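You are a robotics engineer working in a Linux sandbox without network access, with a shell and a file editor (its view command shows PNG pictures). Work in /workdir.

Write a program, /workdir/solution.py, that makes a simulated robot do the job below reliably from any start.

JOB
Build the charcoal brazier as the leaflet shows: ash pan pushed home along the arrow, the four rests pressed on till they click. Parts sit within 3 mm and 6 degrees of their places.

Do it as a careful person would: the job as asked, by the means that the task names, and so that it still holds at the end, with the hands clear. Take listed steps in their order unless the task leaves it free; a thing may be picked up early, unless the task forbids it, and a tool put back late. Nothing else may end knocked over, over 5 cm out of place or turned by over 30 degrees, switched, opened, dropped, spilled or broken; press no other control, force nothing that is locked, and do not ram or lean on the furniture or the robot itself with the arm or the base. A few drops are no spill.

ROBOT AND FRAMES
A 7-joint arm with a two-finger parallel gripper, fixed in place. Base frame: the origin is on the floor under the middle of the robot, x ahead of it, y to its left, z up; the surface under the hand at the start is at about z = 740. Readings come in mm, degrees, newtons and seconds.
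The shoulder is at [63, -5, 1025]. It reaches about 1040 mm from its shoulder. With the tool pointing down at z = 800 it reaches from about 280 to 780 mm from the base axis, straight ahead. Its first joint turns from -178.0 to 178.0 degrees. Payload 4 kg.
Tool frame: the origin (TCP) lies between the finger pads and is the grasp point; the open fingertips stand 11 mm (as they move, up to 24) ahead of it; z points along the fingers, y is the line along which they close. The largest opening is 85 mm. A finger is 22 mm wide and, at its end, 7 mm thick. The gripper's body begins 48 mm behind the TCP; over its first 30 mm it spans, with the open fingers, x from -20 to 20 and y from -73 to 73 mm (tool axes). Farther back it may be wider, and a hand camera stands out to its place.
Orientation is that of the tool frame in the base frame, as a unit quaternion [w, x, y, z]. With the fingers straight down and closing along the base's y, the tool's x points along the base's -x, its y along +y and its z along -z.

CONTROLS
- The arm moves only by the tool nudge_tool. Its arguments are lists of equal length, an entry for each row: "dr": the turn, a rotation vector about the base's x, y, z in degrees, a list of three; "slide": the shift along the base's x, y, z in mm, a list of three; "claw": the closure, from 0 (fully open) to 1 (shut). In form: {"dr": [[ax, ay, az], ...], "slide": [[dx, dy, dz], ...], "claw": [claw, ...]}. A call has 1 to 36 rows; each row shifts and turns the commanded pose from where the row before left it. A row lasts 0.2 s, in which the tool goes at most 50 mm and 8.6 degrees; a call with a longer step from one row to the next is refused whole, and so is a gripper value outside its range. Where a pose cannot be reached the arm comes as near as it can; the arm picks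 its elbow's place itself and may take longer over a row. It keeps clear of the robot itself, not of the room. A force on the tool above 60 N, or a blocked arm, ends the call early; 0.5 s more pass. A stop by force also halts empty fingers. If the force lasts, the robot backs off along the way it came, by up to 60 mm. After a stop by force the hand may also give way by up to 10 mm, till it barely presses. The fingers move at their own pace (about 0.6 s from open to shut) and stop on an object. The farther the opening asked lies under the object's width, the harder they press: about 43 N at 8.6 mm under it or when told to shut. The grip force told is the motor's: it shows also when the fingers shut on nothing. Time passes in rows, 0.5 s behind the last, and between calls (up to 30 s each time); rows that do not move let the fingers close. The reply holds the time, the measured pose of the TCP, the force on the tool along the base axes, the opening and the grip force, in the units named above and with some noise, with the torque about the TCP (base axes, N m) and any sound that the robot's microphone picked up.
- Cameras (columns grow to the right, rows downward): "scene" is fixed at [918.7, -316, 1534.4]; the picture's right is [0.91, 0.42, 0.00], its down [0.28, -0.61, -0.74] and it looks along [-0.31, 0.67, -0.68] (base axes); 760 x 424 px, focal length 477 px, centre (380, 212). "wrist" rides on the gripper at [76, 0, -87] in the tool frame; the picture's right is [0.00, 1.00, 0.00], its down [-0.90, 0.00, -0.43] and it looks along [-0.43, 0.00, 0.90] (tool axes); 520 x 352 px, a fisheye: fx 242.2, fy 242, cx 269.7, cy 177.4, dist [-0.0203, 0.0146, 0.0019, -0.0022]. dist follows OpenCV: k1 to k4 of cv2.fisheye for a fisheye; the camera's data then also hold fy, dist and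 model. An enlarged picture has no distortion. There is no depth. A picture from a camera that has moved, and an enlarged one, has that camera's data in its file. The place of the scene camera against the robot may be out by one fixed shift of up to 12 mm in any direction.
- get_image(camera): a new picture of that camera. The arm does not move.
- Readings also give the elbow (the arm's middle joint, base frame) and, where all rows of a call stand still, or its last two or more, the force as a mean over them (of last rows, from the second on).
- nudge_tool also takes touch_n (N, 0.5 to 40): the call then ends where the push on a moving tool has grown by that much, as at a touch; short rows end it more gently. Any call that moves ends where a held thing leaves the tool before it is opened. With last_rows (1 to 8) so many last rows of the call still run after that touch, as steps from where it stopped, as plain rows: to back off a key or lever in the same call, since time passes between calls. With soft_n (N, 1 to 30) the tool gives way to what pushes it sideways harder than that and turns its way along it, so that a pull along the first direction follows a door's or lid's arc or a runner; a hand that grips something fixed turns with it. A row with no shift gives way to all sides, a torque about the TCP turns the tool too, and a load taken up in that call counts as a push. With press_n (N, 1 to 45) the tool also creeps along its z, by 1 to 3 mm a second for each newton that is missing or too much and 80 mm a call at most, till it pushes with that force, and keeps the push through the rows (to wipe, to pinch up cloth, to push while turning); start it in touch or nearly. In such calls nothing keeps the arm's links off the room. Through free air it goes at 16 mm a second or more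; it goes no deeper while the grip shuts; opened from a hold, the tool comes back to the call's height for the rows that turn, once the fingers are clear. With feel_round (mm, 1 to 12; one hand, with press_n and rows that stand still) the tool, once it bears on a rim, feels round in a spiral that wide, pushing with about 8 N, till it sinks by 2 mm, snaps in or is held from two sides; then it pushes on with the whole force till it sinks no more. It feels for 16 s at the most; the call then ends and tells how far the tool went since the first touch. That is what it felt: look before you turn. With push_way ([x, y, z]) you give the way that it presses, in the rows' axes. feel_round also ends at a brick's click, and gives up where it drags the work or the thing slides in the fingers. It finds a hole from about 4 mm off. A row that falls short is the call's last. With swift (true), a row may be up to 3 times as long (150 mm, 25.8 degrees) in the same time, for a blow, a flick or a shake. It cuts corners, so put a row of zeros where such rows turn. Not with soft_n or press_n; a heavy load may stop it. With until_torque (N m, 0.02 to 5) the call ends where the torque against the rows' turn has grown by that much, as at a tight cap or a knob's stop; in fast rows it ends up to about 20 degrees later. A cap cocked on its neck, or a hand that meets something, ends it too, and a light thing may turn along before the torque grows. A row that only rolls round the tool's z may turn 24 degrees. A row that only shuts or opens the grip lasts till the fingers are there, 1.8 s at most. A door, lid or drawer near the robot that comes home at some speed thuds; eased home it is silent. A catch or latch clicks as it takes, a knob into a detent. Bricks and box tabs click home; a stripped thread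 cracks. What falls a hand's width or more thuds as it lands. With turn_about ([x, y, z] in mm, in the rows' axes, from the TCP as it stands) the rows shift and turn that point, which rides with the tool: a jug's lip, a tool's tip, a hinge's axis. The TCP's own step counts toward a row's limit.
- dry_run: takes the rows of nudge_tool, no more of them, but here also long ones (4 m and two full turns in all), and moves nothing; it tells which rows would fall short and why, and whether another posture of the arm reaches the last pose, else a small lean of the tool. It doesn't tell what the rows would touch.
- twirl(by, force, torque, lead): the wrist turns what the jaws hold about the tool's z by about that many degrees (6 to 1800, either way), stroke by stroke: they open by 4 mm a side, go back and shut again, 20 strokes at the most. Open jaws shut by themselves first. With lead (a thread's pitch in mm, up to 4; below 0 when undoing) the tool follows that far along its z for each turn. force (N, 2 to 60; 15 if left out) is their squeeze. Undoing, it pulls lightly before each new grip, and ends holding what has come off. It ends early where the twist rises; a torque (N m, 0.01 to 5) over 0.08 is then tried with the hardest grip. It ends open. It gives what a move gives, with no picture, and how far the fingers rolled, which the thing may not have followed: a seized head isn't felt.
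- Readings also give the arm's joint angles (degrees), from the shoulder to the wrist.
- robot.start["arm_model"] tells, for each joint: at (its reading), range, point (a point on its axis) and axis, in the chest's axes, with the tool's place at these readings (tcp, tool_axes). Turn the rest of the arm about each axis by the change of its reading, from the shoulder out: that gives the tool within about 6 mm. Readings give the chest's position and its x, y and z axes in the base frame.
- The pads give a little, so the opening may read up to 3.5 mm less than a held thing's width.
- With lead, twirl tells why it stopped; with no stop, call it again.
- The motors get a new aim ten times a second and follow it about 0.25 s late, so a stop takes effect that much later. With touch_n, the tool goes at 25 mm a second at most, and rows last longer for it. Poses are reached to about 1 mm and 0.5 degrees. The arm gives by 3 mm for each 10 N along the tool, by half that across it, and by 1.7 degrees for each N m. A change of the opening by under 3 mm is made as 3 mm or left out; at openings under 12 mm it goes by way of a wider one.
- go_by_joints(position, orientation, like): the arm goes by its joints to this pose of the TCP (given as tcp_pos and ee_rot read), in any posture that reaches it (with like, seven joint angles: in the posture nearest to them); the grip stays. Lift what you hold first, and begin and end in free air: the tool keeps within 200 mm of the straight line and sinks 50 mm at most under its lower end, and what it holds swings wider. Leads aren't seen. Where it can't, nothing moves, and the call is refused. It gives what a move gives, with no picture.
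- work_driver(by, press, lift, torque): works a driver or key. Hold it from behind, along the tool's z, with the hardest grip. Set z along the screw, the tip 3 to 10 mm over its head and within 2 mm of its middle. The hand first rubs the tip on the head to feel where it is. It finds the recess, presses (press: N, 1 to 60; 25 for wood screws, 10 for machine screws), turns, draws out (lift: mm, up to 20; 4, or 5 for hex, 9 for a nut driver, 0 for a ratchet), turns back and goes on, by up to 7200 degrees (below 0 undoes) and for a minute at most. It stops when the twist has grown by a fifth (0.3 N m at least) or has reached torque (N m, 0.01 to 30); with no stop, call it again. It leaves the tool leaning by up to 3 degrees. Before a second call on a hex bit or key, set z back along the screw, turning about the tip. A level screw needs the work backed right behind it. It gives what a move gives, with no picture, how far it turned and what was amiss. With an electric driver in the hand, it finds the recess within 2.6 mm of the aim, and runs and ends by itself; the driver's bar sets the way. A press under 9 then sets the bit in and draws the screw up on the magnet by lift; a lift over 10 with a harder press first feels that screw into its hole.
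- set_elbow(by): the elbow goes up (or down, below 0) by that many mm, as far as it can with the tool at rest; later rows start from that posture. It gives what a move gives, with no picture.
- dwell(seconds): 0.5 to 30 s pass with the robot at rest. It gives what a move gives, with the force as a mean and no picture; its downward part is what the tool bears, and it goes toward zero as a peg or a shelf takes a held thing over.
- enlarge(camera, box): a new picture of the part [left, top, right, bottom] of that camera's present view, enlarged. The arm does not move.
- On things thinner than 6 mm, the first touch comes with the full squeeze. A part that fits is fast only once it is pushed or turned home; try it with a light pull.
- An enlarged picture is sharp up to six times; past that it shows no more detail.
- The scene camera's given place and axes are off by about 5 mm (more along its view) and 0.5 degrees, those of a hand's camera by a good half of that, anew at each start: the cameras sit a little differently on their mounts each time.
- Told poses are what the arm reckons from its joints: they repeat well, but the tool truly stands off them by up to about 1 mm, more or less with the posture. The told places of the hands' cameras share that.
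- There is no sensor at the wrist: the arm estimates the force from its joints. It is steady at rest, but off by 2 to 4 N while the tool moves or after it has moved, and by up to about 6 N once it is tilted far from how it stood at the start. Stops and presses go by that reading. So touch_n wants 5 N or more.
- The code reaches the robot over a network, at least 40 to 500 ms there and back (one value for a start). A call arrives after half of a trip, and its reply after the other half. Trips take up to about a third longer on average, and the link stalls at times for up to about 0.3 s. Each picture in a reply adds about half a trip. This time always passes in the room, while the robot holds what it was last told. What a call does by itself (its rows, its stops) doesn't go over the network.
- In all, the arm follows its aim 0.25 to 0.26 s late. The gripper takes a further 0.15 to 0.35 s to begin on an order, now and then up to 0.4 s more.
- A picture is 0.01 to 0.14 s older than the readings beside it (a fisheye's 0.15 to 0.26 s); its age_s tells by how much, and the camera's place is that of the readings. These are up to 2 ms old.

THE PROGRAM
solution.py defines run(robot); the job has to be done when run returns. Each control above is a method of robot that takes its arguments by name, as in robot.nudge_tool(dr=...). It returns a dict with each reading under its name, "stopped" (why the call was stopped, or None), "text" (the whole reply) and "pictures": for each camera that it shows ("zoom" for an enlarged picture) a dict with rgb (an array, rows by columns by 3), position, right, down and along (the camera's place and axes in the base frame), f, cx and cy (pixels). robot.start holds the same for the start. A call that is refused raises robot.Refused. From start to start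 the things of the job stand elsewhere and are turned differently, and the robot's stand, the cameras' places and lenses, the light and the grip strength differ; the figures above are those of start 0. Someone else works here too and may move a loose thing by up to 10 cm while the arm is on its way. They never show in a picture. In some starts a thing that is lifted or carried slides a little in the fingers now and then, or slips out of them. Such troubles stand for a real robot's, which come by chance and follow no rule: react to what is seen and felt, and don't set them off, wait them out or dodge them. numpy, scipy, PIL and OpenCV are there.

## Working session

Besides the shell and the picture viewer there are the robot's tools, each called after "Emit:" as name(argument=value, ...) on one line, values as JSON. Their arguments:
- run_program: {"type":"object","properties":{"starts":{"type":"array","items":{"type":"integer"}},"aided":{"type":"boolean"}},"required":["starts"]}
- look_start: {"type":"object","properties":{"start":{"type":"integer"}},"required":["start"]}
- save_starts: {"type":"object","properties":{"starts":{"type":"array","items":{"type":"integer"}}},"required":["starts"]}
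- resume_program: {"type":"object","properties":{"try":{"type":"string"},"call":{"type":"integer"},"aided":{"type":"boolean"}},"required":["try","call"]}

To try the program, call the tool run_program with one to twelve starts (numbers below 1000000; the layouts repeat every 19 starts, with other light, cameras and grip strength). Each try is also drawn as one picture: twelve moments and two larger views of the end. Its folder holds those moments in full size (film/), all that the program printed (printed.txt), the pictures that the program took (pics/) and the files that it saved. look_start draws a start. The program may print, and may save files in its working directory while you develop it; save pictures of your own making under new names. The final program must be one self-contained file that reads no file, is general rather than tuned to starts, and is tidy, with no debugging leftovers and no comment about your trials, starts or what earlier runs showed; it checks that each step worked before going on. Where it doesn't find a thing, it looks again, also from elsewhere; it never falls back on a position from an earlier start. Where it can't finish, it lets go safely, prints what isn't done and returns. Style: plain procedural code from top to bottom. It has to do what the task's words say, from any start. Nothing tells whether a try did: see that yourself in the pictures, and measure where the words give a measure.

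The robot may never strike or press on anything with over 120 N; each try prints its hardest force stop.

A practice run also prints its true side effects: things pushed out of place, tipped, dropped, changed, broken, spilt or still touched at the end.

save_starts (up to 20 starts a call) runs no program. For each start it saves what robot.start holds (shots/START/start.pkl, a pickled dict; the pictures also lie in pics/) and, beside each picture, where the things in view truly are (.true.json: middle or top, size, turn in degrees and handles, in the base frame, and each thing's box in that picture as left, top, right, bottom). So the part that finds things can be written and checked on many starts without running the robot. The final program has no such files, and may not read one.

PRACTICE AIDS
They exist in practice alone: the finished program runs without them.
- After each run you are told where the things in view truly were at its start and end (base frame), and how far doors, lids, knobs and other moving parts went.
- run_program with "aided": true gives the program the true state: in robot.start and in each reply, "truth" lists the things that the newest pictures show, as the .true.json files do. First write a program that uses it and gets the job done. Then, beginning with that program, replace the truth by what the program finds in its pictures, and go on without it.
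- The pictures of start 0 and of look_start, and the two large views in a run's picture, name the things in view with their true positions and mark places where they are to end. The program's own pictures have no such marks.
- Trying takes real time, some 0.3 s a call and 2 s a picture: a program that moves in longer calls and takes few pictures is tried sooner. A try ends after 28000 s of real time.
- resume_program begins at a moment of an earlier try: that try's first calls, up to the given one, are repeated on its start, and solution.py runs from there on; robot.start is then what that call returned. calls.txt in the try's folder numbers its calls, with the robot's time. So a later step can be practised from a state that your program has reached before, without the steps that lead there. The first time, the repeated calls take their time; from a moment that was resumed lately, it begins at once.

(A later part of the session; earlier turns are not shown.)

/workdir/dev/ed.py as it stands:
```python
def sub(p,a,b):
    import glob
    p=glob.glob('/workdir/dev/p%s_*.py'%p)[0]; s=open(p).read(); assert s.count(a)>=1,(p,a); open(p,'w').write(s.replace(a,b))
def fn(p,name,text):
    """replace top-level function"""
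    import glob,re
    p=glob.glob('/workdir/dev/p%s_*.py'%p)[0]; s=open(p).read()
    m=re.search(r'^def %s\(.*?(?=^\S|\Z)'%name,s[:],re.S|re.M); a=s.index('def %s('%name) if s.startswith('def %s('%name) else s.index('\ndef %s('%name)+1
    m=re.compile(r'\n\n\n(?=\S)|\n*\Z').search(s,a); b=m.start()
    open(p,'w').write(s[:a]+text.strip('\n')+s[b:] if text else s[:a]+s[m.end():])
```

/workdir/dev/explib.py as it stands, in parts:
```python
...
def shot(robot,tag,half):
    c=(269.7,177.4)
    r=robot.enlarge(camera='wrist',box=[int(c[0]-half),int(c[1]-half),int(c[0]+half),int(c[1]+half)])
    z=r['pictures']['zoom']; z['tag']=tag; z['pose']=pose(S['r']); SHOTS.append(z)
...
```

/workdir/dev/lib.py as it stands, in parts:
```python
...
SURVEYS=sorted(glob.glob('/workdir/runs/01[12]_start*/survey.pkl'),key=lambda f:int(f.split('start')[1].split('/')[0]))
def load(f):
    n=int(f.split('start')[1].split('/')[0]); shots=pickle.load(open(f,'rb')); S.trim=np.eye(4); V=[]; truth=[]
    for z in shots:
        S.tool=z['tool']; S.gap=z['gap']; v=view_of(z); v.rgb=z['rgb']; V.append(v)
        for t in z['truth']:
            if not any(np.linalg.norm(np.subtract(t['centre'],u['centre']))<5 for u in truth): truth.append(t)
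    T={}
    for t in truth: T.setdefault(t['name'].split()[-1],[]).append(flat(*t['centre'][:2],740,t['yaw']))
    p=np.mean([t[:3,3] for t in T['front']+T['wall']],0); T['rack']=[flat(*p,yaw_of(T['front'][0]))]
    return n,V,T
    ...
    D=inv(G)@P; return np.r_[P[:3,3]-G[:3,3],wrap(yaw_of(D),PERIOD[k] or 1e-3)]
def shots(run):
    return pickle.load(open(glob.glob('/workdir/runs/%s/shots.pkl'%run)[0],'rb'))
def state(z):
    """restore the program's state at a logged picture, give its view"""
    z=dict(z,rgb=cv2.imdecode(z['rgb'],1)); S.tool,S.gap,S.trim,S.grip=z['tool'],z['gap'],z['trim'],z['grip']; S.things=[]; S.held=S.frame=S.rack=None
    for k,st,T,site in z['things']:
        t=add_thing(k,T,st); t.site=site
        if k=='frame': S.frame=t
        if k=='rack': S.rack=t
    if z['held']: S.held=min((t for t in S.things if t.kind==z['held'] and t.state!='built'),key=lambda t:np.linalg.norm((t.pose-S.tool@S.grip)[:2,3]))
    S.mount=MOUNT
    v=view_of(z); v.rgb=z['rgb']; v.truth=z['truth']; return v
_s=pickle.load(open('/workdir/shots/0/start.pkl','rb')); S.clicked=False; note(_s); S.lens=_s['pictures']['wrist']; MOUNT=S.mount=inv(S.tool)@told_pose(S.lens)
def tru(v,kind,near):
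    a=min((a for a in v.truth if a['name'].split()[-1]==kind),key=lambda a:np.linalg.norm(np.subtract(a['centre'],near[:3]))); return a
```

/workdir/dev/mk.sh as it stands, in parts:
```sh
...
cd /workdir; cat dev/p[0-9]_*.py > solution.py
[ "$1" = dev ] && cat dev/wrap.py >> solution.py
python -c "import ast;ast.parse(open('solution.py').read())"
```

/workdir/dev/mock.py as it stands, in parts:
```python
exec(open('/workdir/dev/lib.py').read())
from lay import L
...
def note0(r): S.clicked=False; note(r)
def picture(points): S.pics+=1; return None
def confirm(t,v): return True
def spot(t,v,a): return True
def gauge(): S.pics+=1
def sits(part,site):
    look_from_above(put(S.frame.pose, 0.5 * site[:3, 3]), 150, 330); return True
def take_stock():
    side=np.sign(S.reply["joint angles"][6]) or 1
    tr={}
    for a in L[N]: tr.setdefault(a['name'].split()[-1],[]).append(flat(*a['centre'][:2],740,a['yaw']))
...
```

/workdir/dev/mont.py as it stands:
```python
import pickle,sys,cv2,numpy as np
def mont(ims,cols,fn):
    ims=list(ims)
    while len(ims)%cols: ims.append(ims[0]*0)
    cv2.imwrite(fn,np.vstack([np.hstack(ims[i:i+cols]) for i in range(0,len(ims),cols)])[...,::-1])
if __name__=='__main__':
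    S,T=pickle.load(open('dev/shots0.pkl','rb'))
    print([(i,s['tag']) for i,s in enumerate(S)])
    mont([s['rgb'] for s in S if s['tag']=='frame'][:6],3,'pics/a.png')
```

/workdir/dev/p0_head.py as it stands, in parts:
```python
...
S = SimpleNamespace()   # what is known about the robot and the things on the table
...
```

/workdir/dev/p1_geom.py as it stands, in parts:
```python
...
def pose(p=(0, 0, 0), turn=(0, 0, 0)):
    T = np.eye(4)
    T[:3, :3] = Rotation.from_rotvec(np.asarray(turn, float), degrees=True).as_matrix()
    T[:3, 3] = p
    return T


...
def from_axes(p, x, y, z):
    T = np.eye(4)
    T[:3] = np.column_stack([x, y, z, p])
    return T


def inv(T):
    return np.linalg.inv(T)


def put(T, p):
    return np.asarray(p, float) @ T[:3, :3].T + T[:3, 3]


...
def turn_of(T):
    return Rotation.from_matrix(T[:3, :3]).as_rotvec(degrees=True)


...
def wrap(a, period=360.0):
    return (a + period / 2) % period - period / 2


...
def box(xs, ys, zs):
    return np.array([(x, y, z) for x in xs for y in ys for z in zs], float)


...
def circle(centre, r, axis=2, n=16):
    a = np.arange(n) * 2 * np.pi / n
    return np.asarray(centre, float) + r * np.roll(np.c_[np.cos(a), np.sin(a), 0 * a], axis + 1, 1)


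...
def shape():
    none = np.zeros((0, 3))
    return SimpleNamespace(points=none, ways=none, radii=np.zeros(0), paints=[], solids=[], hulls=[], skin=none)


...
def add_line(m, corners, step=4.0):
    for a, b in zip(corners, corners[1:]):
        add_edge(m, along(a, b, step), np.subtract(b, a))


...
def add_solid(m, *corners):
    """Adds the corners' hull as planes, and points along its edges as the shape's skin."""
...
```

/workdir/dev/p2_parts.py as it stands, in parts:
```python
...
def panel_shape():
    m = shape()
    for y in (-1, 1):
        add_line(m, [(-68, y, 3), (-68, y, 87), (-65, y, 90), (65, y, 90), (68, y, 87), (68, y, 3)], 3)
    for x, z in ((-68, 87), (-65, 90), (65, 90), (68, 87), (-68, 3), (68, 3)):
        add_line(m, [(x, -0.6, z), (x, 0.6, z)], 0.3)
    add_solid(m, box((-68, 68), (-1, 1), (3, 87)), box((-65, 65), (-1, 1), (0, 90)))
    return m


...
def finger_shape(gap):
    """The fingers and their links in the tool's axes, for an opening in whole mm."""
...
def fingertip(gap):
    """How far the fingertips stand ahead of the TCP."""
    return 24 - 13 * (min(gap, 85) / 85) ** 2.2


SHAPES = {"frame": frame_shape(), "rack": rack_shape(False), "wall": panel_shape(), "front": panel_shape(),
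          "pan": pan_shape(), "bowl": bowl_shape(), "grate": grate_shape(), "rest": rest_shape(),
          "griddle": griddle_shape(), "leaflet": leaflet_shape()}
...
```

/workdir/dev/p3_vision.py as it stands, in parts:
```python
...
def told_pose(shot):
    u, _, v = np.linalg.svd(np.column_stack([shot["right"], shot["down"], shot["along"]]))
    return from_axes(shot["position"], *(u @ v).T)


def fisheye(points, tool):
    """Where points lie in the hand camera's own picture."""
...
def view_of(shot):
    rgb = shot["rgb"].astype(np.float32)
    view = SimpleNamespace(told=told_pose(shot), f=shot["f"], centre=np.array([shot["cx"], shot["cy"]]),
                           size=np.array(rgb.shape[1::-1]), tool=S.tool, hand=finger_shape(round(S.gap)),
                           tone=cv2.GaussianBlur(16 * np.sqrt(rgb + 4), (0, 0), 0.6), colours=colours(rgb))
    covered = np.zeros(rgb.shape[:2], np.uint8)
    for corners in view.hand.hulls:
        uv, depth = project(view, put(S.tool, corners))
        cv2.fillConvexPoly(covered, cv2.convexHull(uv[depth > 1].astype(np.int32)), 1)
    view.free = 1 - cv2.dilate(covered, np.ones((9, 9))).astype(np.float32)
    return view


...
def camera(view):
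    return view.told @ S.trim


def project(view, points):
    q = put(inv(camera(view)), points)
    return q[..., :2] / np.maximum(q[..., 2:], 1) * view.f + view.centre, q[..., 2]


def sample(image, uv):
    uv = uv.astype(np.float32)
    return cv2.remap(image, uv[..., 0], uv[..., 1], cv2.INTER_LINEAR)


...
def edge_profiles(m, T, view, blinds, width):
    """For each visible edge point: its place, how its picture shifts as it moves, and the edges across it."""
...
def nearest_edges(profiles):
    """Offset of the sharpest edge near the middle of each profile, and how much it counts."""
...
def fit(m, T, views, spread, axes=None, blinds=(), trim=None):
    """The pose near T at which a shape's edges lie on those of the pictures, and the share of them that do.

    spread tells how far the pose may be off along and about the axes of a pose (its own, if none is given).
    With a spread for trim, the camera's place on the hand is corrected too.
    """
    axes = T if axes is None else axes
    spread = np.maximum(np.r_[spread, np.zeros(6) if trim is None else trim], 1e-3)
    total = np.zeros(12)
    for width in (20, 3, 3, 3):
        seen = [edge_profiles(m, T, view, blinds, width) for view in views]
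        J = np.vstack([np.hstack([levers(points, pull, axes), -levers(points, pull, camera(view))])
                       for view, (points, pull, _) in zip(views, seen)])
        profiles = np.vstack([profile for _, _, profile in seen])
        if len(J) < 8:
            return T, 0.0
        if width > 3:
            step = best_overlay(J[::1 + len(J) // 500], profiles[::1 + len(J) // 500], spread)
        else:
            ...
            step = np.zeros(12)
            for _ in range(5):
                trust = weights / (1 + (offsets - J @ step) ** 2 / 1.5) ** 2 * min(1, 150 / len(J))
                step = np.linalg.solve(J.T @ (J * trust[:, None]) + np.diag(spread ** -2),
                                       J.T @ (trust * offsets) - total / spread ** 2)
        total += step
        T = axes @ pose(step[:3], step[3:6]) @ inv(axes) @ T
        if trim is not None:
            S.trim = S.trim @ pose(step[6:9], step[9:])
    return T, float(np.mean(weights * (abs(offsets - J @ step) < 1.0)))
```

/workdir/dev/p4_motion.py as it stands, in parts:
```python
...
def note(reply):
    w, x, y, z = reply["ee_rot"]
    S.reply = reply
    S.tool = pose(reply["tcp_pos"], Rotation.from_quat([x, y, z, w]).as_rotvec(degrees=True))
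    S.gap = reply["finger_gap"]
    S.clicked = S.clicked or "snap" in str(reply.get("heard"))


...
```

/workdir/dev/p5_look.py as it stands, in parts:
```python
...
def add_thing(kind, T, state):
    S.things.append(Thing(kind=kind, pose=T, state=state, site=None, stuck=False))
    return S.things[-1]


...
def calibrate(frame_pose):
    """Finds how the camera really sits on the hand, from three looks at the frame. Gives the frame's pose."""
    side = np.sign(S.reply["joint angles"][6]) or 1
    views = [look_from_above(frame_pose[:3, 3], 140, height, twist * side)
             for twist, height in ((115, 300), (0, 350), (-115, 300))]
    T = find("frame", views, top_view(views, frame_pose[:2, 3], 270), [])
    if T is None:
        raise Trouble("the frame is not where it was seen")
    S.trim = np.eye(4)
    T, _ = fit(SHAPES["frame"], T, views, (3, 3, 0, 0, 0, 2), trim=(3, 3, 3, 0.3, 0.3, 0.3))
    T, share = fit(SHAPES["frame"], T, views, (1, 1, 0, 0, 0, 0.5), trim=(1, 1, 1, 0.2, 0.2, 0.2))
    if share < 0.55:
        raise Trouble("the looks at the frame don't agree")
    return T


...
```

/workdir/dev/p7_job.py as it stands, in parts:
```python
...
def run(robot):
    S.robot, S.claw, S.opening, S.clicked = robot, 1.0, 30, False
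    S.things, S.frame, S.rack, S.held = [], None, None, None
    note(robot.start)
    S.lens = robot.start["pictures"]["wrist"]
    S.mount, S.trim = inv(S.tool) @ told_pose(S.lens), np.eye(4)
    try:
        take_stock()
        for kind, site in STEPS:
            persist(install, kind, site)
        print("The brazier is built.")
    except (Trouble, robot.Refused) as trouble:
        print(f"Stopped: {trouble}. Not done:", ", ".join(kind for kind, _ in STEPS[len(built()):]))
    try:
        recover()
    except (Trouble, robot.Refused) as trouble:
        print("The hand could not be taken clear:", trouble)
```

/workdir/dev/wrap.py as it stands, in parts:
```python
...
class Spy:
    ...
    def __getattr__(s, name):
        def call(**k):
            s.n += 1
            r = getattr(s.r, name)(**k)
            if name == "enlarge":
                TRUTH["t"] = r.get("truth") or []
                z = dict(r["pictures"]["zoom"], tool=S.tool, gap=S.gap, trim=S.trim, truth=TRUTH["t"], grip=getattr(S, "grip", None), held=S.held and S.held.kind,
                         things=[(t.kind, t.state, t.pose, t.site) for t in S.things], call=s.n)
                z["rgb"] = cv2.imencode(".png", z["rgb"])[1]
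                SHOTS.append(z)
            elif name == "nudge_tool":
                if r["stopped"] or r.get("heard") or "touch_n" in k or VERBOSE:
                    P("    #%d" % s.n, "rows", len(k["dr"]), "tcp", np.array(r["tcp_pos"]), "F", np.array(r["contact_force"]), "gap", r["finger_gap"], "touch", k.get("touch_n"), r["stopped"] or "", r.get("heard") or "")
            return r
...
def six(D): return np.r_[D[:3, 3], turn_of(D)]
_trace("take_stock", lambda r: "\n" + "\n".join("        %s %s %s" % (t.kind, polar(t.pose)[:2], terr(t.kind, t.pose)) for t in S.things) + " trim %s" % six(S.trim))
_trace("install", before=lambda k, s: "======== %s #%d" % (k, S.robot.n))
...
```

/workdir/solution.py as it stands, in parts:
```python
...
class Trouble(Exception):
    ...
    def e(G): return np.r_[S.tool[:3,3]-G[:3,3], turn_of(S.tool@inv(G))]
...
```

View /tmp/a.png

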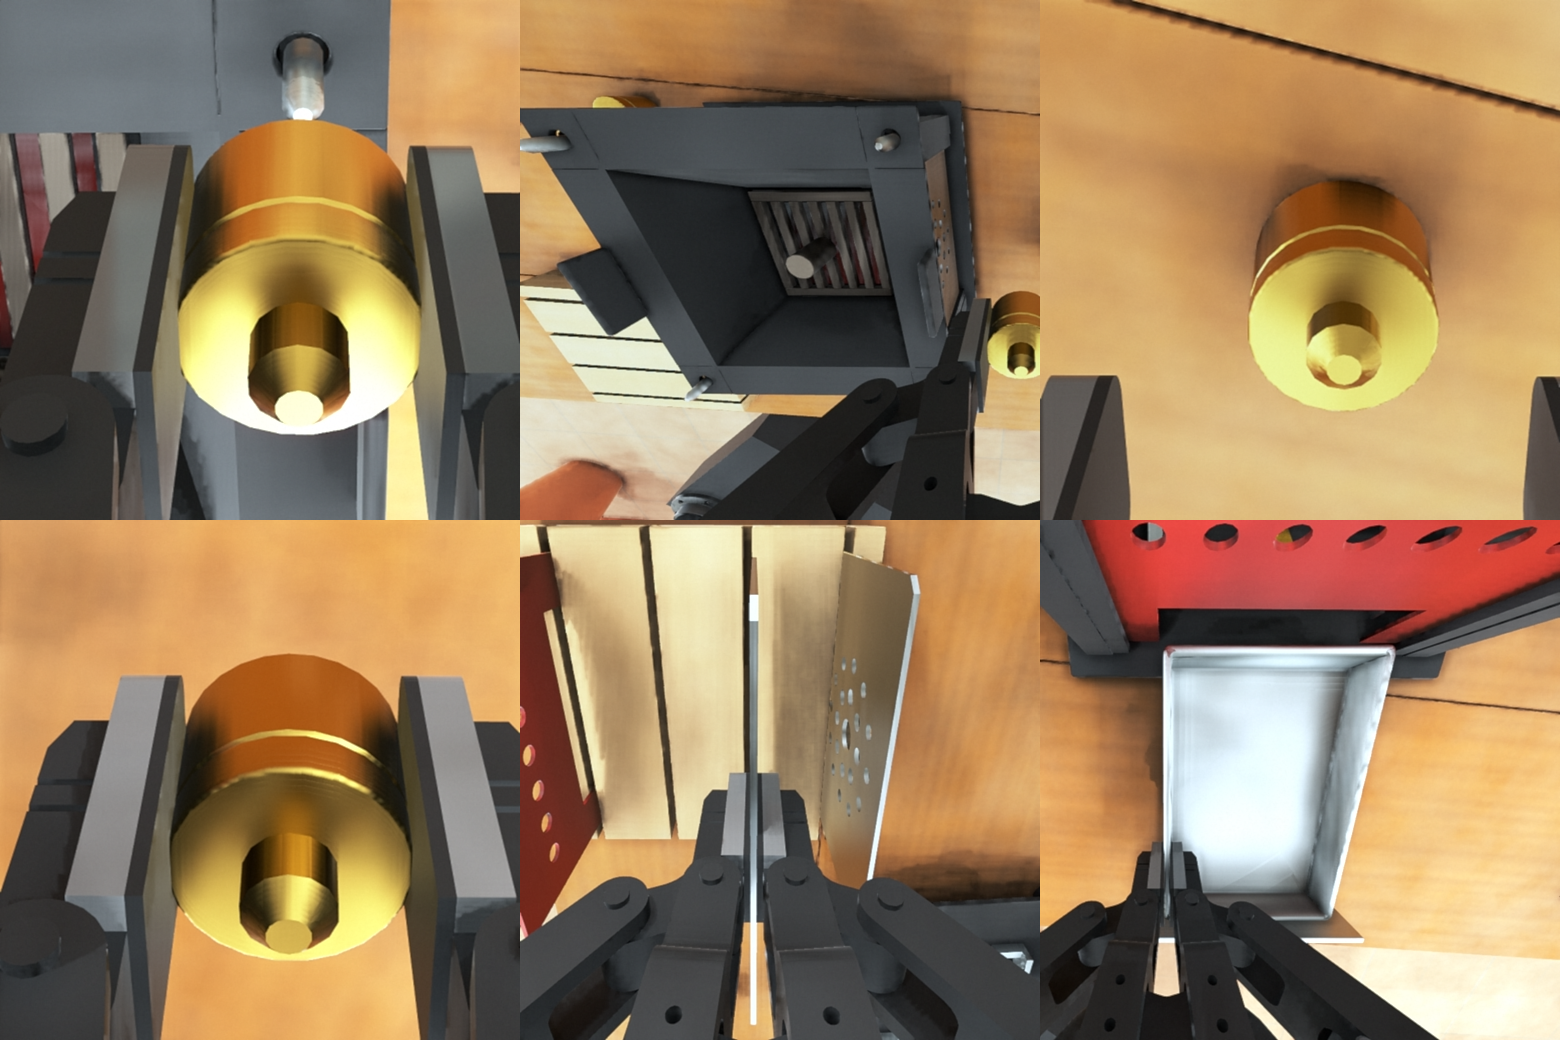

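```bash
cd /workdir; export OMP_NUM_THREADS=1 OPENBLAS_NUM_THREADS=1; python - <<'E'
exec(open('/workdir/dev/lib.py').read())
np.set_printoptions(precision=4)
Z=shots('013_start8'); Z4=shots('013_start4'); print(Z[69]['right'],Z[69]['position'])
ims=[]
for z in (Z[9],Z[14],Z[24],Z4[12],Z4[20]):
    v=state(z); print(np.round((inv(z['tool'])@v.told@inv(MOUNT))[:3,3],2),np.round(turn_of(inv(z['tool'])@v.told@inv(MOUNT)),2), np.round(put(S.grip,(0,0,90)),1),np.round(turn_of(S.grip)))
    T=S.tool@S.grip; K=5; im=cv2.resize(v.rgb,None,fx=K,fy=K,interpolation=cv2.INTER_CUBIC)
    for x,zz in ((68,3),(68,87),(65,90),(-65,90),(-68,87),(-68,3)):
        a,b=(project(v,put(T,[(x,-4,zz),(x,-1.5,zz)]))[0]+.5)*K-.5
        cv2.line(im,tuple(a.astype(int)),tuple(b.astype(int)),(0,255,0) if zz>50 else (255,0,255),1)
    uv=(project(v,put(T,[(68,0,87),(-68,0,87)]))[0]+.5)*K-.5; uv=uv[np.argsort(uv[:,1])]
    ims.append(np.vstack([cv2.getRectSubPix(im,(240,520),(float(uv[0,0]),float(uv[0,1]))),cv2.getRectSubPix(im,(240,240),(float(uv[1,0]),float(uv[1,1])))]))
mont(ims,5,'/tmp/a.png')
E
```

```text
[ 0.7547 -0.6561 -0.0034] [ 675.6  377.5 1002.8]
[ 1.83  2.71 -0.15] [-0.07 -0.02  0.11] [ 0.  0. -6.] [180.   0.   0.]
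[ 1.48  2.41 -0.28] [-0.12 -0.03  0.12] [ 0.  0. -6.] [180.   0.   0.]
[1.69 2.55 0.09] [-0.1  -0.02 -0.01] [ 0.  0. -6.] [180.   0.   0.]
[-0.2   2.24 -0.62] [ 0.02 -0.03  0.01] [ 3.1  0.  -3.7] [179.   0.  19.]
[ 0.1   1.9  -0.04] [ 0.14 -0.05 -0.09] [ 3.1  0.  -3.7] [179.   0.  19.]
```

View /tmp/a.png

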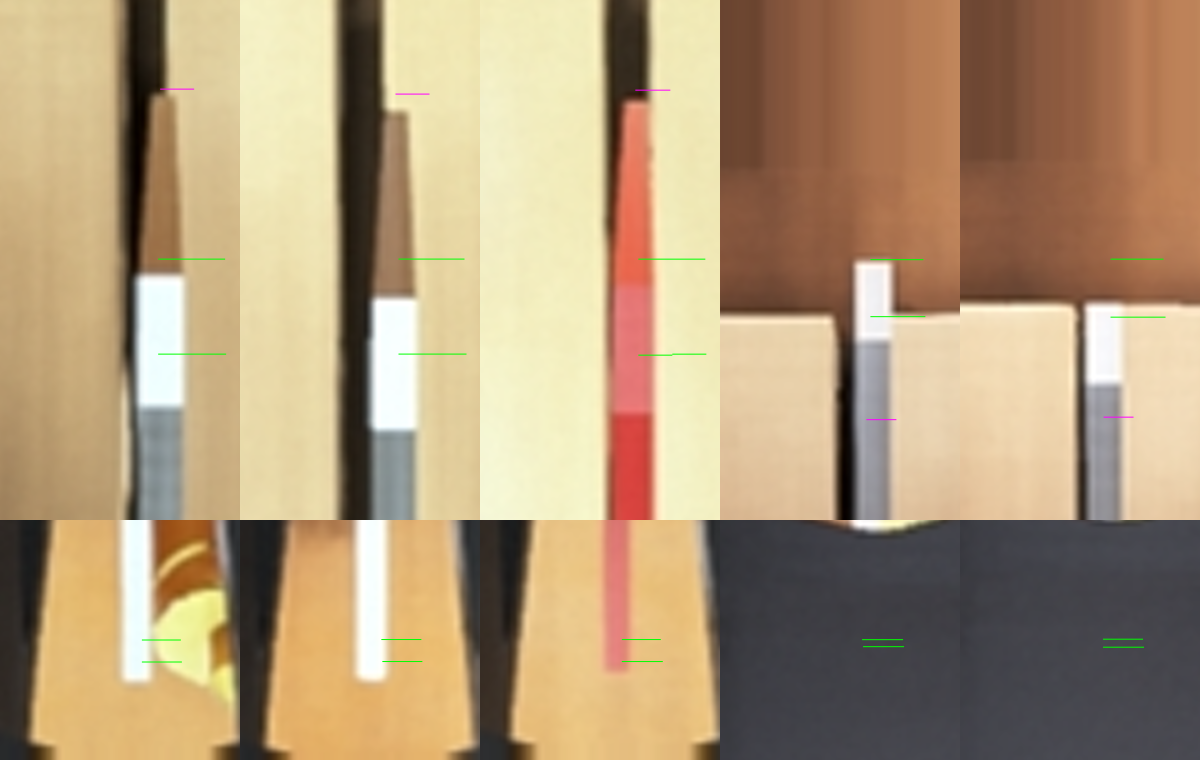

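```bash
cd /workdir; export OMP_NUM_THREADS=1 OPENBLAS_NUM_THREADS=1; cat >> dev/lib.py <<'E'
def mount_of(Z):
    global MOUNT
    Ms=np.array([inv(z['tool'])@told_pose(z) for z in Z]); M=np.median(Ms,0); u,_,w=np.linalg.svd(M[:3,:3]); M[:3,:3]=u@w; MOUNT=S.mount=M; return Ms
E
python - <<'E'
exec(open('/workdir/dev/lib.py').read())
for run in ('013_start8','013_start4'):
    Z=shots(run); Ms=mount_of(Z); D=np.array([np.r_[(M@inv(S.mount))[:3,3],turn_of(M@inv(S.mount))] for M in Ms]); print(run,S.mount[:3,3],'tool-vs-picture sd',D.std(0),'max',abs(D).max(0), 'trim',Z[-1]['trim'][:3,3],turn_of(Z[-1]['trim']))
    for i,z in enumerate(Z[:75]):
        if not z['held']: continue
        v=state(z); tool=v.told@inv(S.mount); g=S.gap/2; tip=fingertip(S.gap)
        m=shape()
        for s in(-1,1):
            add_line(m,[(11,s*g,tip-30),(11,s*g,tip)],2); add_line(m,[(11,s*(g+7.5),tip-30),(11,s*(g+7.5),tip)],2)
        # profile across the fingers on their near faces
        ys=np.arange(-g-10,g+10.01,.05); pts=np.array([[(11,y,zz) for y in ys] for zz in np.linspace(tip-26,tip-4,12)]); uv=project(v,put(tool,pts))[0]
        if (uv<0).any() or (uv>519).any(): continue
        pr=sample(v.tone,uv).mean(0); e=np.linalg.norm(np.gradient(pr,axis=0),axis=1); e=np.minimum(e,np.percentile(e,97)); e[abs(ys)<g+1]=0; e-=e.mean()
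        c=np.convolve(e,e); k=np.argmax(c[len(e)-120:len(e)+120])+len(e)-120; print('%d:%s %.2f'%(i,z['held'][:4],(k-(len(e)-1))*.025),end='; ')
    print()
E
```

```text
013_start8 [ 77.82  -0.86 -86.42] tool-vs-picture sd [0.73 1.27 0.36 0.1  0.09 0.05] max [2.88 3.12 1.46 0.28 0.28 0.13] trim [-0.02 -2.58 -0.67] [ 0.18 -0.27 -0.06]
9:wall 1.38; 11:wall -2.90; 14:wall -2.90; 15:wall -2.38; 16:wall -2.35; 19:wall 1.95; 21:wall -2.40; 24:fron -2.95; 25:fron 1.40; 26:fron 1.38; 46:pan -2.98; 47:pan 1.88; 48:pan -2.98; 49:pan -1.38; 50:pan -2.98; 55:bowl 1.38; 57:bowl 1.38; 61:grat 1.38; 62:grat 1.20; 63:grat 1.38; 
013_start4 [ 76.94   0.86 -86.48] tool-vs-picture sd [0.7  0.6  0.35 0.06 0.08 0.07] max [2.03 2.36 0.9  0.34 0.29 0.57] trim [-0.04  1.98 -1.39] [ 0.14  0.06 -0.  ]
12:wall -1.28; 13:wall 3.00; 14:wall 3.00; 15:wall 3.00; 16:wall 2.98; 17:wall 3.00; 18:wall 3.00; 20:wall -1.28; 21:wall 3.00; 22:wall 3.00; 23:wall 3.00; 24:wall 3.00; 25:wall 3.00; 26:wall 3.00; 28:wall -1.28; 29:wall 3.00; 30:wall 3.00; 33:wall 3.00; 34:wall -1.83; 35:wall -1.85; 38:wall 2.98; 39:wall -1.95; 40:wall -1.95; 43:fron 3.00; 44:fron -1.25; 45:fron -1.23; 46:fron -1.23; 47:fron -1.25; 48:fron -1.25; 49:fron -1.23; 51:fron 3.00; 52:fron -1.23; 53:fron -1.25; 54:fron -1.25; 55:fron -1.25; 60:pan -1.90; 61:pan -1.30; 62:pan -1.30; 63:pan -1.28; 64:pan -1.25; 68:pan -1.93; 69:pan -1.28; 70:pan -1.28; 71:pan -1.28; 72:pan -1.28; 
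```

```bash
cd /workdir; export OMP_NUM_THREADS=1 OPENBLAS_NUM_THREADS=1; python - <<'E'
exec(open('/workdir/dev/lib.py').read())
def reg(Z):
    A=np.vstack([np.hstack([z['tool'][:3,:3],np.eye(3)]) for z in Z]); b=np.concatenate([z['position']-z['tool'][:3,3] for z in Z])
    x=np.linalg.lstsq(A,b,rcond=None)[0]; r=(b-A@x).reshape(-1,3)
    x2=np.linalg.lstsq(A[:,3:],b-A[:,:3]@(76,0,-87),rcond=None)[0]; r2=(b-A[:,:3]@(76,0,-87)-A[:,3:]@x2).reshape(-1,3)
    R=np.array([turn_of(inv(z['tool'])@told_pose(z)@inv(inv(Z[0]['tool'])@told_pose(Z[0]))) for z in Z])
    return 'mount %s world %s sd %s | nominal mount: world %s sd %s | rot sd %s'%(x[:3],x[3:],r.std(0),x2,r2.std(0),R.std(0))
for run in ('013_start8','013_start4'): print(run,reg(shots(run)))
trims=pickle.load(open('dev/trims.pkl','rb'))
for f in SURVEYS:
    Z=pickle.load(open(f,'rb')); n,V,T=load(f); S.trim=trims[n]; P,_=fit(SHAPES['frame'],T['frame'][0],V[5:],(2,2,0,0,0,1)); print(n,reg(Z).split('| nom')[0],'frame err',(P-T['frame'][0])[:2,3],'trim',S.trim[:3,3],turn_of(S.trim))
E
```

```text
013_start8 mount [ 76.33  -0.06 -86.2 ] world [0.28 1.85 0.34] sd [0.24 0.24 0.38] | nominal mount: world [ 0.37  2.11 -0.43] sd [0.33 0.3  0.38] | rot sd [0.1  0.09 0.05]
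013_start4 mount [ 76.31   0.01 -86.57] world [ 1.22  0.17 -0.03] sd [0.31 0.31 0.37] | nominal mount: world [ 1.33  0.41 -0.4 ] sd [0.38 0.34 0.37] | rot sd [0.06 0.08 0.07]
19 mount [ 76.38   0.04 -87.09] world [-1.38  0.45 -0.5 ] sd [0.13 0.08 0.14]  frame err [-1.74  0.97] trim [-1.42  1.3  -2.85] [ 0.24  0.01 -0.03]
20 mount [ 76.46  -0.05 -87.68] world [-0.95  1.06 -1.11] sd [0.15 0.18 0.12]  frame err [-0.35  1.31] trim [ 1.34 -0.5  -3.56] [-0.04  0.04 -0.05]
21 mount [ 76.37  -0.06 -87.01] world [-1.15 -0.45 -0.46] sd [0.12 0.1  0.17]  frame err [-1.13 -0.52] trim [ 0.15 -1.54  1.08] [-0.34  0.06 -0.05]
22 mount [ 76.39   0.14 -86.93] world [-1.21  0.74 -0.26] sd [0.2  0.18 0.2 ]  frame err [-1.72  1.4 ] trim [0.3  0.17 4.16] [ 0.05  0.04 -0.2 ]
23 mount [ 76.22  -0.07 -86.66] world [ 1.83  0.34 -0.13] sd [0.19 0.13 0.19]  frame err [ 2.23 -0.9 ] trim [ 0.79  2.46 -1.93] [ 0.05  0.01 -0.  ]
24 mount [ 75.94  -0.04 -84.49] world [-0.68 -1.17  2.25] sd [0.21 0.12 0.23]  frame err [-1.69 -1.95] trim [ 0.49  1.2  -2.82] [-0.28 -0.16 -0.06]
26 mount [ 76.76   0.14 -88.98] world [-1.15  0.07 -2.35] sd [0.12 0.16 0.14]  frame err [-1.36  0.05] trim [ 2.89 -0.74  1.4 ] [ 0.14 -0.05 -0.06]
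28 mount [ 75.97  -0.02 -85.88] world [1.37 0.79 0.79] sd [0.17 0.17 0.25]  frame err [0.09 1.12] trim [-0.62  1.03 -3.31] [0.1  0.21 0.01]
29 mount [ 76.42   0.04 -86.81] world [ 0.52 -1.37 -0.21] sd [0.11 0.17 0.11]  frame err [1.85 0.09] trim [-3.62 -2.36  4.1 ] [ 0.03  0.02 -0.03]
30 mount [ 76.76   0.13 -88.7 ] world [ 1.51 -1.14 -2.16] sd [0.18 0.2  0.21]  frame err [ 1.41 -1.37] trim [-0.51 -1.25 -1.81] [-0.21 -0.16 -0.1 ]
31 mount [ 76.39   0.02 -86.65] world [ 0.73  0.83 -0.1 ] sd [0.21 0.14 0.2 ]  frame err [0.78 0.93] trim [-1.41 -1.74  3.22] [ 0.13 -0.21 -0.11]
32 mount [ 75.99  -0.01 -85.4 ] world [-1.68 -0.16  1.18] sd [0.14 0.11 0.12]  frame err [-0.72  0.29] trim [-0.54 -1.46  1.8 ] [0.06 0.22 0.02]
33 mount [ 76.2   -0.05 -85.74] world [-1.48 -0.72  0.83] sd [0.1  0.11 0.12]  frame err [-1.17 -0.76] trim [-1.43  0.   -1.92] [0.21 0.38 0.07]
34 mount [ 76.11  -0.06 -86.23] world [0.44 1.61 0.46] sd [0.12 0.1  0.21]  frame err [1.03 1.69] trim [-0.25 -0.26 -2.08] [-0.11 -0.02 -0.05]
```

```bash
cd /workdir; export OMP_NUM_THREADS=1 OPENBLAS_NUM_THREADS=1
python - <<'E'
exec(open('/workdir/dev/lib.py').read())
np.set_printoptions(precision=3)
def reg(Z):
    A=np.vstack([np.hstack([np.eye(3),z['tool'][:3,:3].T]) for z in Z]); b=np.concatenate([turn_of(inv(z['tool'])@told_pose(z)@inv(M0)) for z in Z])
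    x=np.linalg.lstsq(A,b,rcond=1e-2)[0]; r=(b-A@x).reshape(-1,3)
    return 'mount %s world %s sd %s raw sd %s'%(x[:3],x[3:],r.std(0),b.reshape(-1,3).std(0))
M0=MOUNT
for run in ('013_start8','013_start4'): print(run,reg(shots(run)))
for f in SURVEYS[:8]:
    Z=pickle.load(open(f,'rb')); print(reg(Z))
E
```

```text
013_start8 mount [ 0.029 -0.101 -0.026] world [ 0.099 -0.023 -0.074] sd [0.079 0.081 0.051] raw sd [0.102 0.088 0.051]
013_start4 mount [ 0.034 -0.09  -0.056] world [ 0.     0.042 -0.019] sd [0.061 0.073 0.071] raw sd [0.065 0.076 0.071]
mount [ 0.037 -0.101 -0.045] world [-0.046  0.011  0.036] sd [0.04  0.044 0.031] raw sd [0.042 0.056 0.035]
mount [ 0.036 -0.117 -0.108] world [ 0.056 -0.049 -0.035] sd [0.025 0.042 0.04 ] raw sd [0.053 0.059 0.046]
mount [ 0.003 -0.085  0.006] world [0.03  0.024 0.031] sd [0.049 0.032 0.044] raw sd [0.049 0.047 0.044]
mount [ 0.035 -0.086  0.167] world [0.051 0.041 0.277] sd [0.054 0.038 0.039] raw sd [0.079 0.064 0.038]
mount [-0.065 -0.085  0.627] world [-0.097 -0.032  0.631] sd [0.044 0.044 0.017] raw sd [0.073 0.063 0.017]
mount [-0.108 -0.098  0.666] world [-0.062  0.044  0.782] sd [0.034 0.039 0.036] raw sd [0.052 0.06  0.04 ]
mount [ 0.043 -0.136 -0.08 ] world [-0.001 -0.021 -0.053] sd [0.046 0.039 0.03 ] raw sd [0.044 0.046 0.031]
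mount [ 0.022 -0.097  0.11 ] world [-0.052  0.047  0.203] sd [0.033 0.039 0.033] raw sd [0.054 0.059 0.034]
```

```bash
cd /workdir; export OMP_NUM_THREADS=1 OPENBLAS_NUM_THREADS=1; python - <<'E'
import sys; sys.path.insert(0,'dev')
from ed import *
fn(3,'told_pose','''def mount_of(shot, tool):
    """The camera's pose in the tool's axes, as it is told."""
    u, _, v = np.linalg.svd(np.column_stack([shot["right"], shot["down"], shot["along"]]))
    return inv(tool) @ from_axes(shot["position"], *(u @ v).T)''')
fn(3,'picture','''def picture(points):
    """An enlarged picture of the hand camera that takes in the points as far as it can."""
    note(S.robot.dwell(seconds=0.5))
    uv = fisheye(points, S.tool)
    first = np.array([60, 0])
    last = np.array(S.lens["rgb"].shape[1::-1]) - first
    low = np.clip(np.minimum(uv.min(0) - 8, uv.mean(0) - 100), first, last - 200)
    high = np.clip(uv.max(0) + 8, low + 200, last)
    return view_of(S.robot.enlarge(camera="wrist", box=[int(v) for v in (*low, *high)])["pictures"]["zoom"])''')
sub(3,'''view = SimpleNamespace(told=told_pose(shot), f=shot["f"], centre=np.array([shot["cx"], shot["cy"]]),
                           size=np.array(rgb.shape[1::-1]), tool=S.tool, hand=finger_shape(round(S.gap)),''','''view = SimpleNamespace(tool=S.tool, aim=mount_of(shot, S.tool), f=shot["f"], centre=np.array([shot["cx"], shot["cy"]]),
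                           size=np.array(rgb.shape[1::-1]), hand=finger_shape(round(S.gap)),''')
E
python - <<'E'
exec(open('/workdir/dev/lib.py').read().split("def shots")[0])
Z=pickle.load(open('runs/013_start8/shots.pkl','rb'))
for i in (0,9,37,66,69,50): print({k:Z[i][k] for k in('f','cx','cy')},mount_of(Z[i],Z[i]['tool'])[:3,2])
E
```

```text
{'f': 211.2, 'cx': 276.3, 'cy': 323.3} [-0.43  0.    0.9 ]
{'f': 421.5, 'cx': 232.1, 'cy': 197.1} [-0.43  0.    0.9 ]
{'f': 1125.7, 'cx': 286.9, 'cy': 6.5} [-0.43 -0.    0.9 ]
{'f': 1206.3, 'cx': 282.0, 'cy': 206.3} [-0.43 -0.    0.9 ]
{'f': 1156.9, 'cx': 295.2, 'cy': -7.7} [-0.43 -0.    0.9 ]
{'f': 240.6, 'cx': 126.0, 'cy': 289.7} [-0.43 -0.    0.9 ]
```

```bash
cd /workdir; export OMP_NUM_THREADS=1 OPENBLAS_NUM_THREADS=1; python - <<'E'
import sys; sys.path.insert(0,'dev')
from ed import *
sub(3,'''view = SimpleNamespace(tool=S.tool, aim=mount_of(shot, S.tool), f=shot["f"], centre=np.array([shot["cx"], shot["cy"]]),
                           size=np.array(rgb.shape[1::-1]), hand=finger_shape(round(S.gap)),''','''view = SimpleNamespace(tool=S.tool, f=shot["f"], centre=np.array([shot["cx"], shot["cy"]]),
                           size=np.array(rgb.shape[1::-1]), hand=finger_shape(round(S.gap)),''')
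sub(3,'return view.told @ S.trim','return view.tool @ S.mount')
sub(3,'S.trim = S.trim @ pose(step[6:9], step[9:])','S.mount = S.mount @ pose(step[6:9], step[9:])')
sub(3,'''    for width in (20, 3, 3, 3):
''','''    scale = max(view.f / np.linalg.norm(camera(view)[:3, 3] - put(T, m.points.mean(0))) for view in views)
    for width in (int(np.clip(2.5 * scale * spread[:3].max(), 20, 60)), 3, 3, 3):
''')
sub(5,'    S.trim = np.eye(4)\n','    S.mount = mount_of(S.lens, S.home)\n')
sub(5,'trim=(3, 3, 3, 0.3, 0.3, 0.3)','trim=(3.5, 3.5, 3.5, 0.3, 0.3, 0.3)')
sub(7,'S.mount, S.trim = inv(S.tool) @ told_pose(S.lens), np.eye(4)','S.home, S.mount = S.tool, mount_of(S.lens, S.tool)')
sub(2,'''        add_line(m, [(-68, y, 3), (-68, y, 87), (-65, y, 90), (65, y, 90), (68, y, 87), (68, y, 3)], 3)
    for x, z in ((-68, 87), (-65, 90), (65, 90), (68, 87), (-68, 3), (68, 3)):
        add_line(m, [(x, -0.6, z), (x, 0.6, z)], 0.3)
    add_solid(m, box((-68, 68), (-1, 1), (3, 87)), box((-65, 65), (-1, 1), (0, 90)))''','''        add_line(m, [(-68, y, 4), (-68, y, 86), (-64, y, 90), (64, y, 90), (68, y, 86), (68, y, 4)], 3)
    for x, z in ((-68, 86), (-64, 90), (64, 90), (68, 86), (-68, 4), (68, 4)):
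        add_line(m, [(x, -0.6, z), (x, 0.6, z)], 0.3)
    add_solid(m, box((-68, 68), (-1, 1), (4, 86)), box((-64, 64), (-1, 1), (0, 90)))''')
s=open('dev/lib.py').read()
s=s[:s.index('def shots(')].replace("S.trim=np.eye(4); V=[]","S.mount=mount_of(shots[0],shots[0]['tool']); V=[]")+'''def shots(run):
    Z=pickle.load(open(glob.glob('/workdir/runs/%s/shots.pkl'%run)[0],'rb'))
    if 'mount' not in Z[0]:
        S.mount=mount_of(Z[0],Z[0]['tool'])
        for z in Z: z['mount']=S.mount
        V=[state(z) for z in Z[5:8]]; T=Z[8]['things'][0][2]
        T,_=fit(SHAPES['frame'],T,V,(3,3,0,0,0,2),trim=(3.5,3.5,3.5,.3,.3,.3)); T,sh=fit(SHAPES['frame'],T,V,(1,1,0,0,0,.5),trim=(1,1,1,.2,.2,.2))
        print('recal',run,T[:2,3],sh,S.mount[:3,3])
        for z in Z: z['mount']=S.mount
    return Z
def state(z):
    """restore the program's state at a logged picture, give its view"""
    z=dict(z,rgb=cv2.imdecode(z['rgb'],1)); S.tool,S.gap,S.mount,S.grip=z['tool'],z['gap'],z['mount'],z['grip']; S.things=[]; S.held=S.frame=S.rack=None
    for k,st,T,site in z['things']:
        t=add_thing(k,T,st); t.site=site
        if k=='frame': S.frame=t
        if k=='rack': S.rack=t
    if z['held']: S.held=min((t for t in S.things if t.kind==z['held'] and t.state!='built'),key=lambda t:np.linalg.norm((t.pose-S.tool@S.grip)[:2,3]))
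    v=view_of(z); v.rgb=z['rgb']; v.truth=z['truth']; return v
_s=pickle.load(open('/workdir/shots/0/start.pkl','rb')); S.clicked=False; note(_s); S.lens=_s['pictures']['wrist']
def tru(v,kind,near):
    return min((a for a in v.truth if a['name'].split()[-1]==kind),key=lambda a:np.linalg.norm(np.subtract(a['centre'],near[:3])))
def crop(im,v,p,half,K):
    u=project(v,np.array(p,float))[0]; h=half*v.f/project(v,np.array(p,float))[1]; s=K/(2*h)
    return cv2.warpAffine(im,np.array([[s,0,K/2-s*u[0]],[0,s,K/2-s*u[1]]]),(K,K),flags=cv2.INTER_CUBIC),(lambda q:(q-u)*s+K/2)
def overlay(m,T,v,half,K=520,blinds=(),c=None):
    im,f=crop(v.rgb,v,put(T,m.points.mean(0) if c is None else c),half,K); P,pull,prof=edge_profiles(m,T,v,blinds,3)
    if len(P):
        o,w=nearest_edges(prof)
        for q,oo,ww in zip(f(project(v,P)[0]),o,w): cv2.circle(im,tuple((q*16).astype(int)),20,(0,255,0) if ww>.3 and abs(oo)<1 else (255,0,255),-1,cv2.LINE_AA,4)
    return im
'''
open('dev/lib.py','w').write(s)
s=open('dev/wrap.py').read().replace("trim=S.trim,","mount=S.mount,").replace('" trim %s" % six(S.trim)','" mount %s" % six(inv(mount_of(S.lens, S.home)) @ S.mount)'); open('dev/wrap.py','w').write(s)
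E
python - <<'E'
exec(open('/workdir/dev/lib.py').read())
for f in SURVEYS:
    n,V,T=load(f); P=T['frame'][0]
    P,_=fit(SHAPES['frame'],P,V[5:],(3,3,0,0,0,2),trim=(3.5,3.5,3.5,.3,.3,.3)); P,sh=fit(SHAPES['frame'],P,V[5:],(1,1,0,0,0,.5),trim=(1,1,1,.2,.2,.2))
    print(n,(P-T['frame'][0])[:2,3],round(sh,2),end='; ')
Z=shots('013_start8'); ims=[]
for i in (66,75,41,69,37,76):
    v=state(Z[i])
    if S.held: T=S.tool@S.grip; T,sh=fit(SHAPES['rest'],T,[v],(3,2,2,0,0,0),axes=S.tool); print(i,(inv(S.tool)@T)[:3,3],sh)
    else:
        t=min((t for t in S.things if t.kind=='rest'),key=lambda t:np.linalg.norm(t.pose[:2,3]-S.tool[:2,3])); T,sh=fit(SHAPES['rest'],t.pose,[v],(3,3,0,0,0,0)); print(i,T[:2,3]-tru(v,'rest',T[:3,3])['centre'][:2],sh)
    ims.append(overlay(SHAPES['rest'],T,v,24))
mont(ims,3,'/tmp/a.png')
E
```

```text
19 [-0.23  0.67] 0.95; 20 [0.47 0.13] 0.86; 21 [ 0.22 -0.23] 0.96; 22 [-0.03  0.44] 0.95; 23 [ 0.3  -0.88] 0.95; 24 [-0.86 -0.48] 0.8; 26 [-0.31 -0.02] 0.96; 28 [-1.14  0.64] 0.95; 29 [1.41 1.42] 0.96; 30 [ 0.11 -0.22] 0.95; 31 [0.07 0.29] 0.96; 32 [0.82 0.24] 0.95; 33 [0.67 0.01] 0.93; 34 [0.48 0.27] 0.96; recal 013_start8 [514.36 303.15] 0.9532248973846436 [ 80.21   0.3  -85.82]
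66 [3.73 5.81] 0.14295919239521027
75 [3.83 4.41] 0.1540820449590683
41 [ 0.56 -0.1 ] 0.39835888147354126
69 [-2.96 -0.01 27.97] 0.7473323941230774
37 [-2.33 -0.09 26.63] 0.5645435452461243
76 [-3.38 -0.19 29.39] 0.5223958492279053
```

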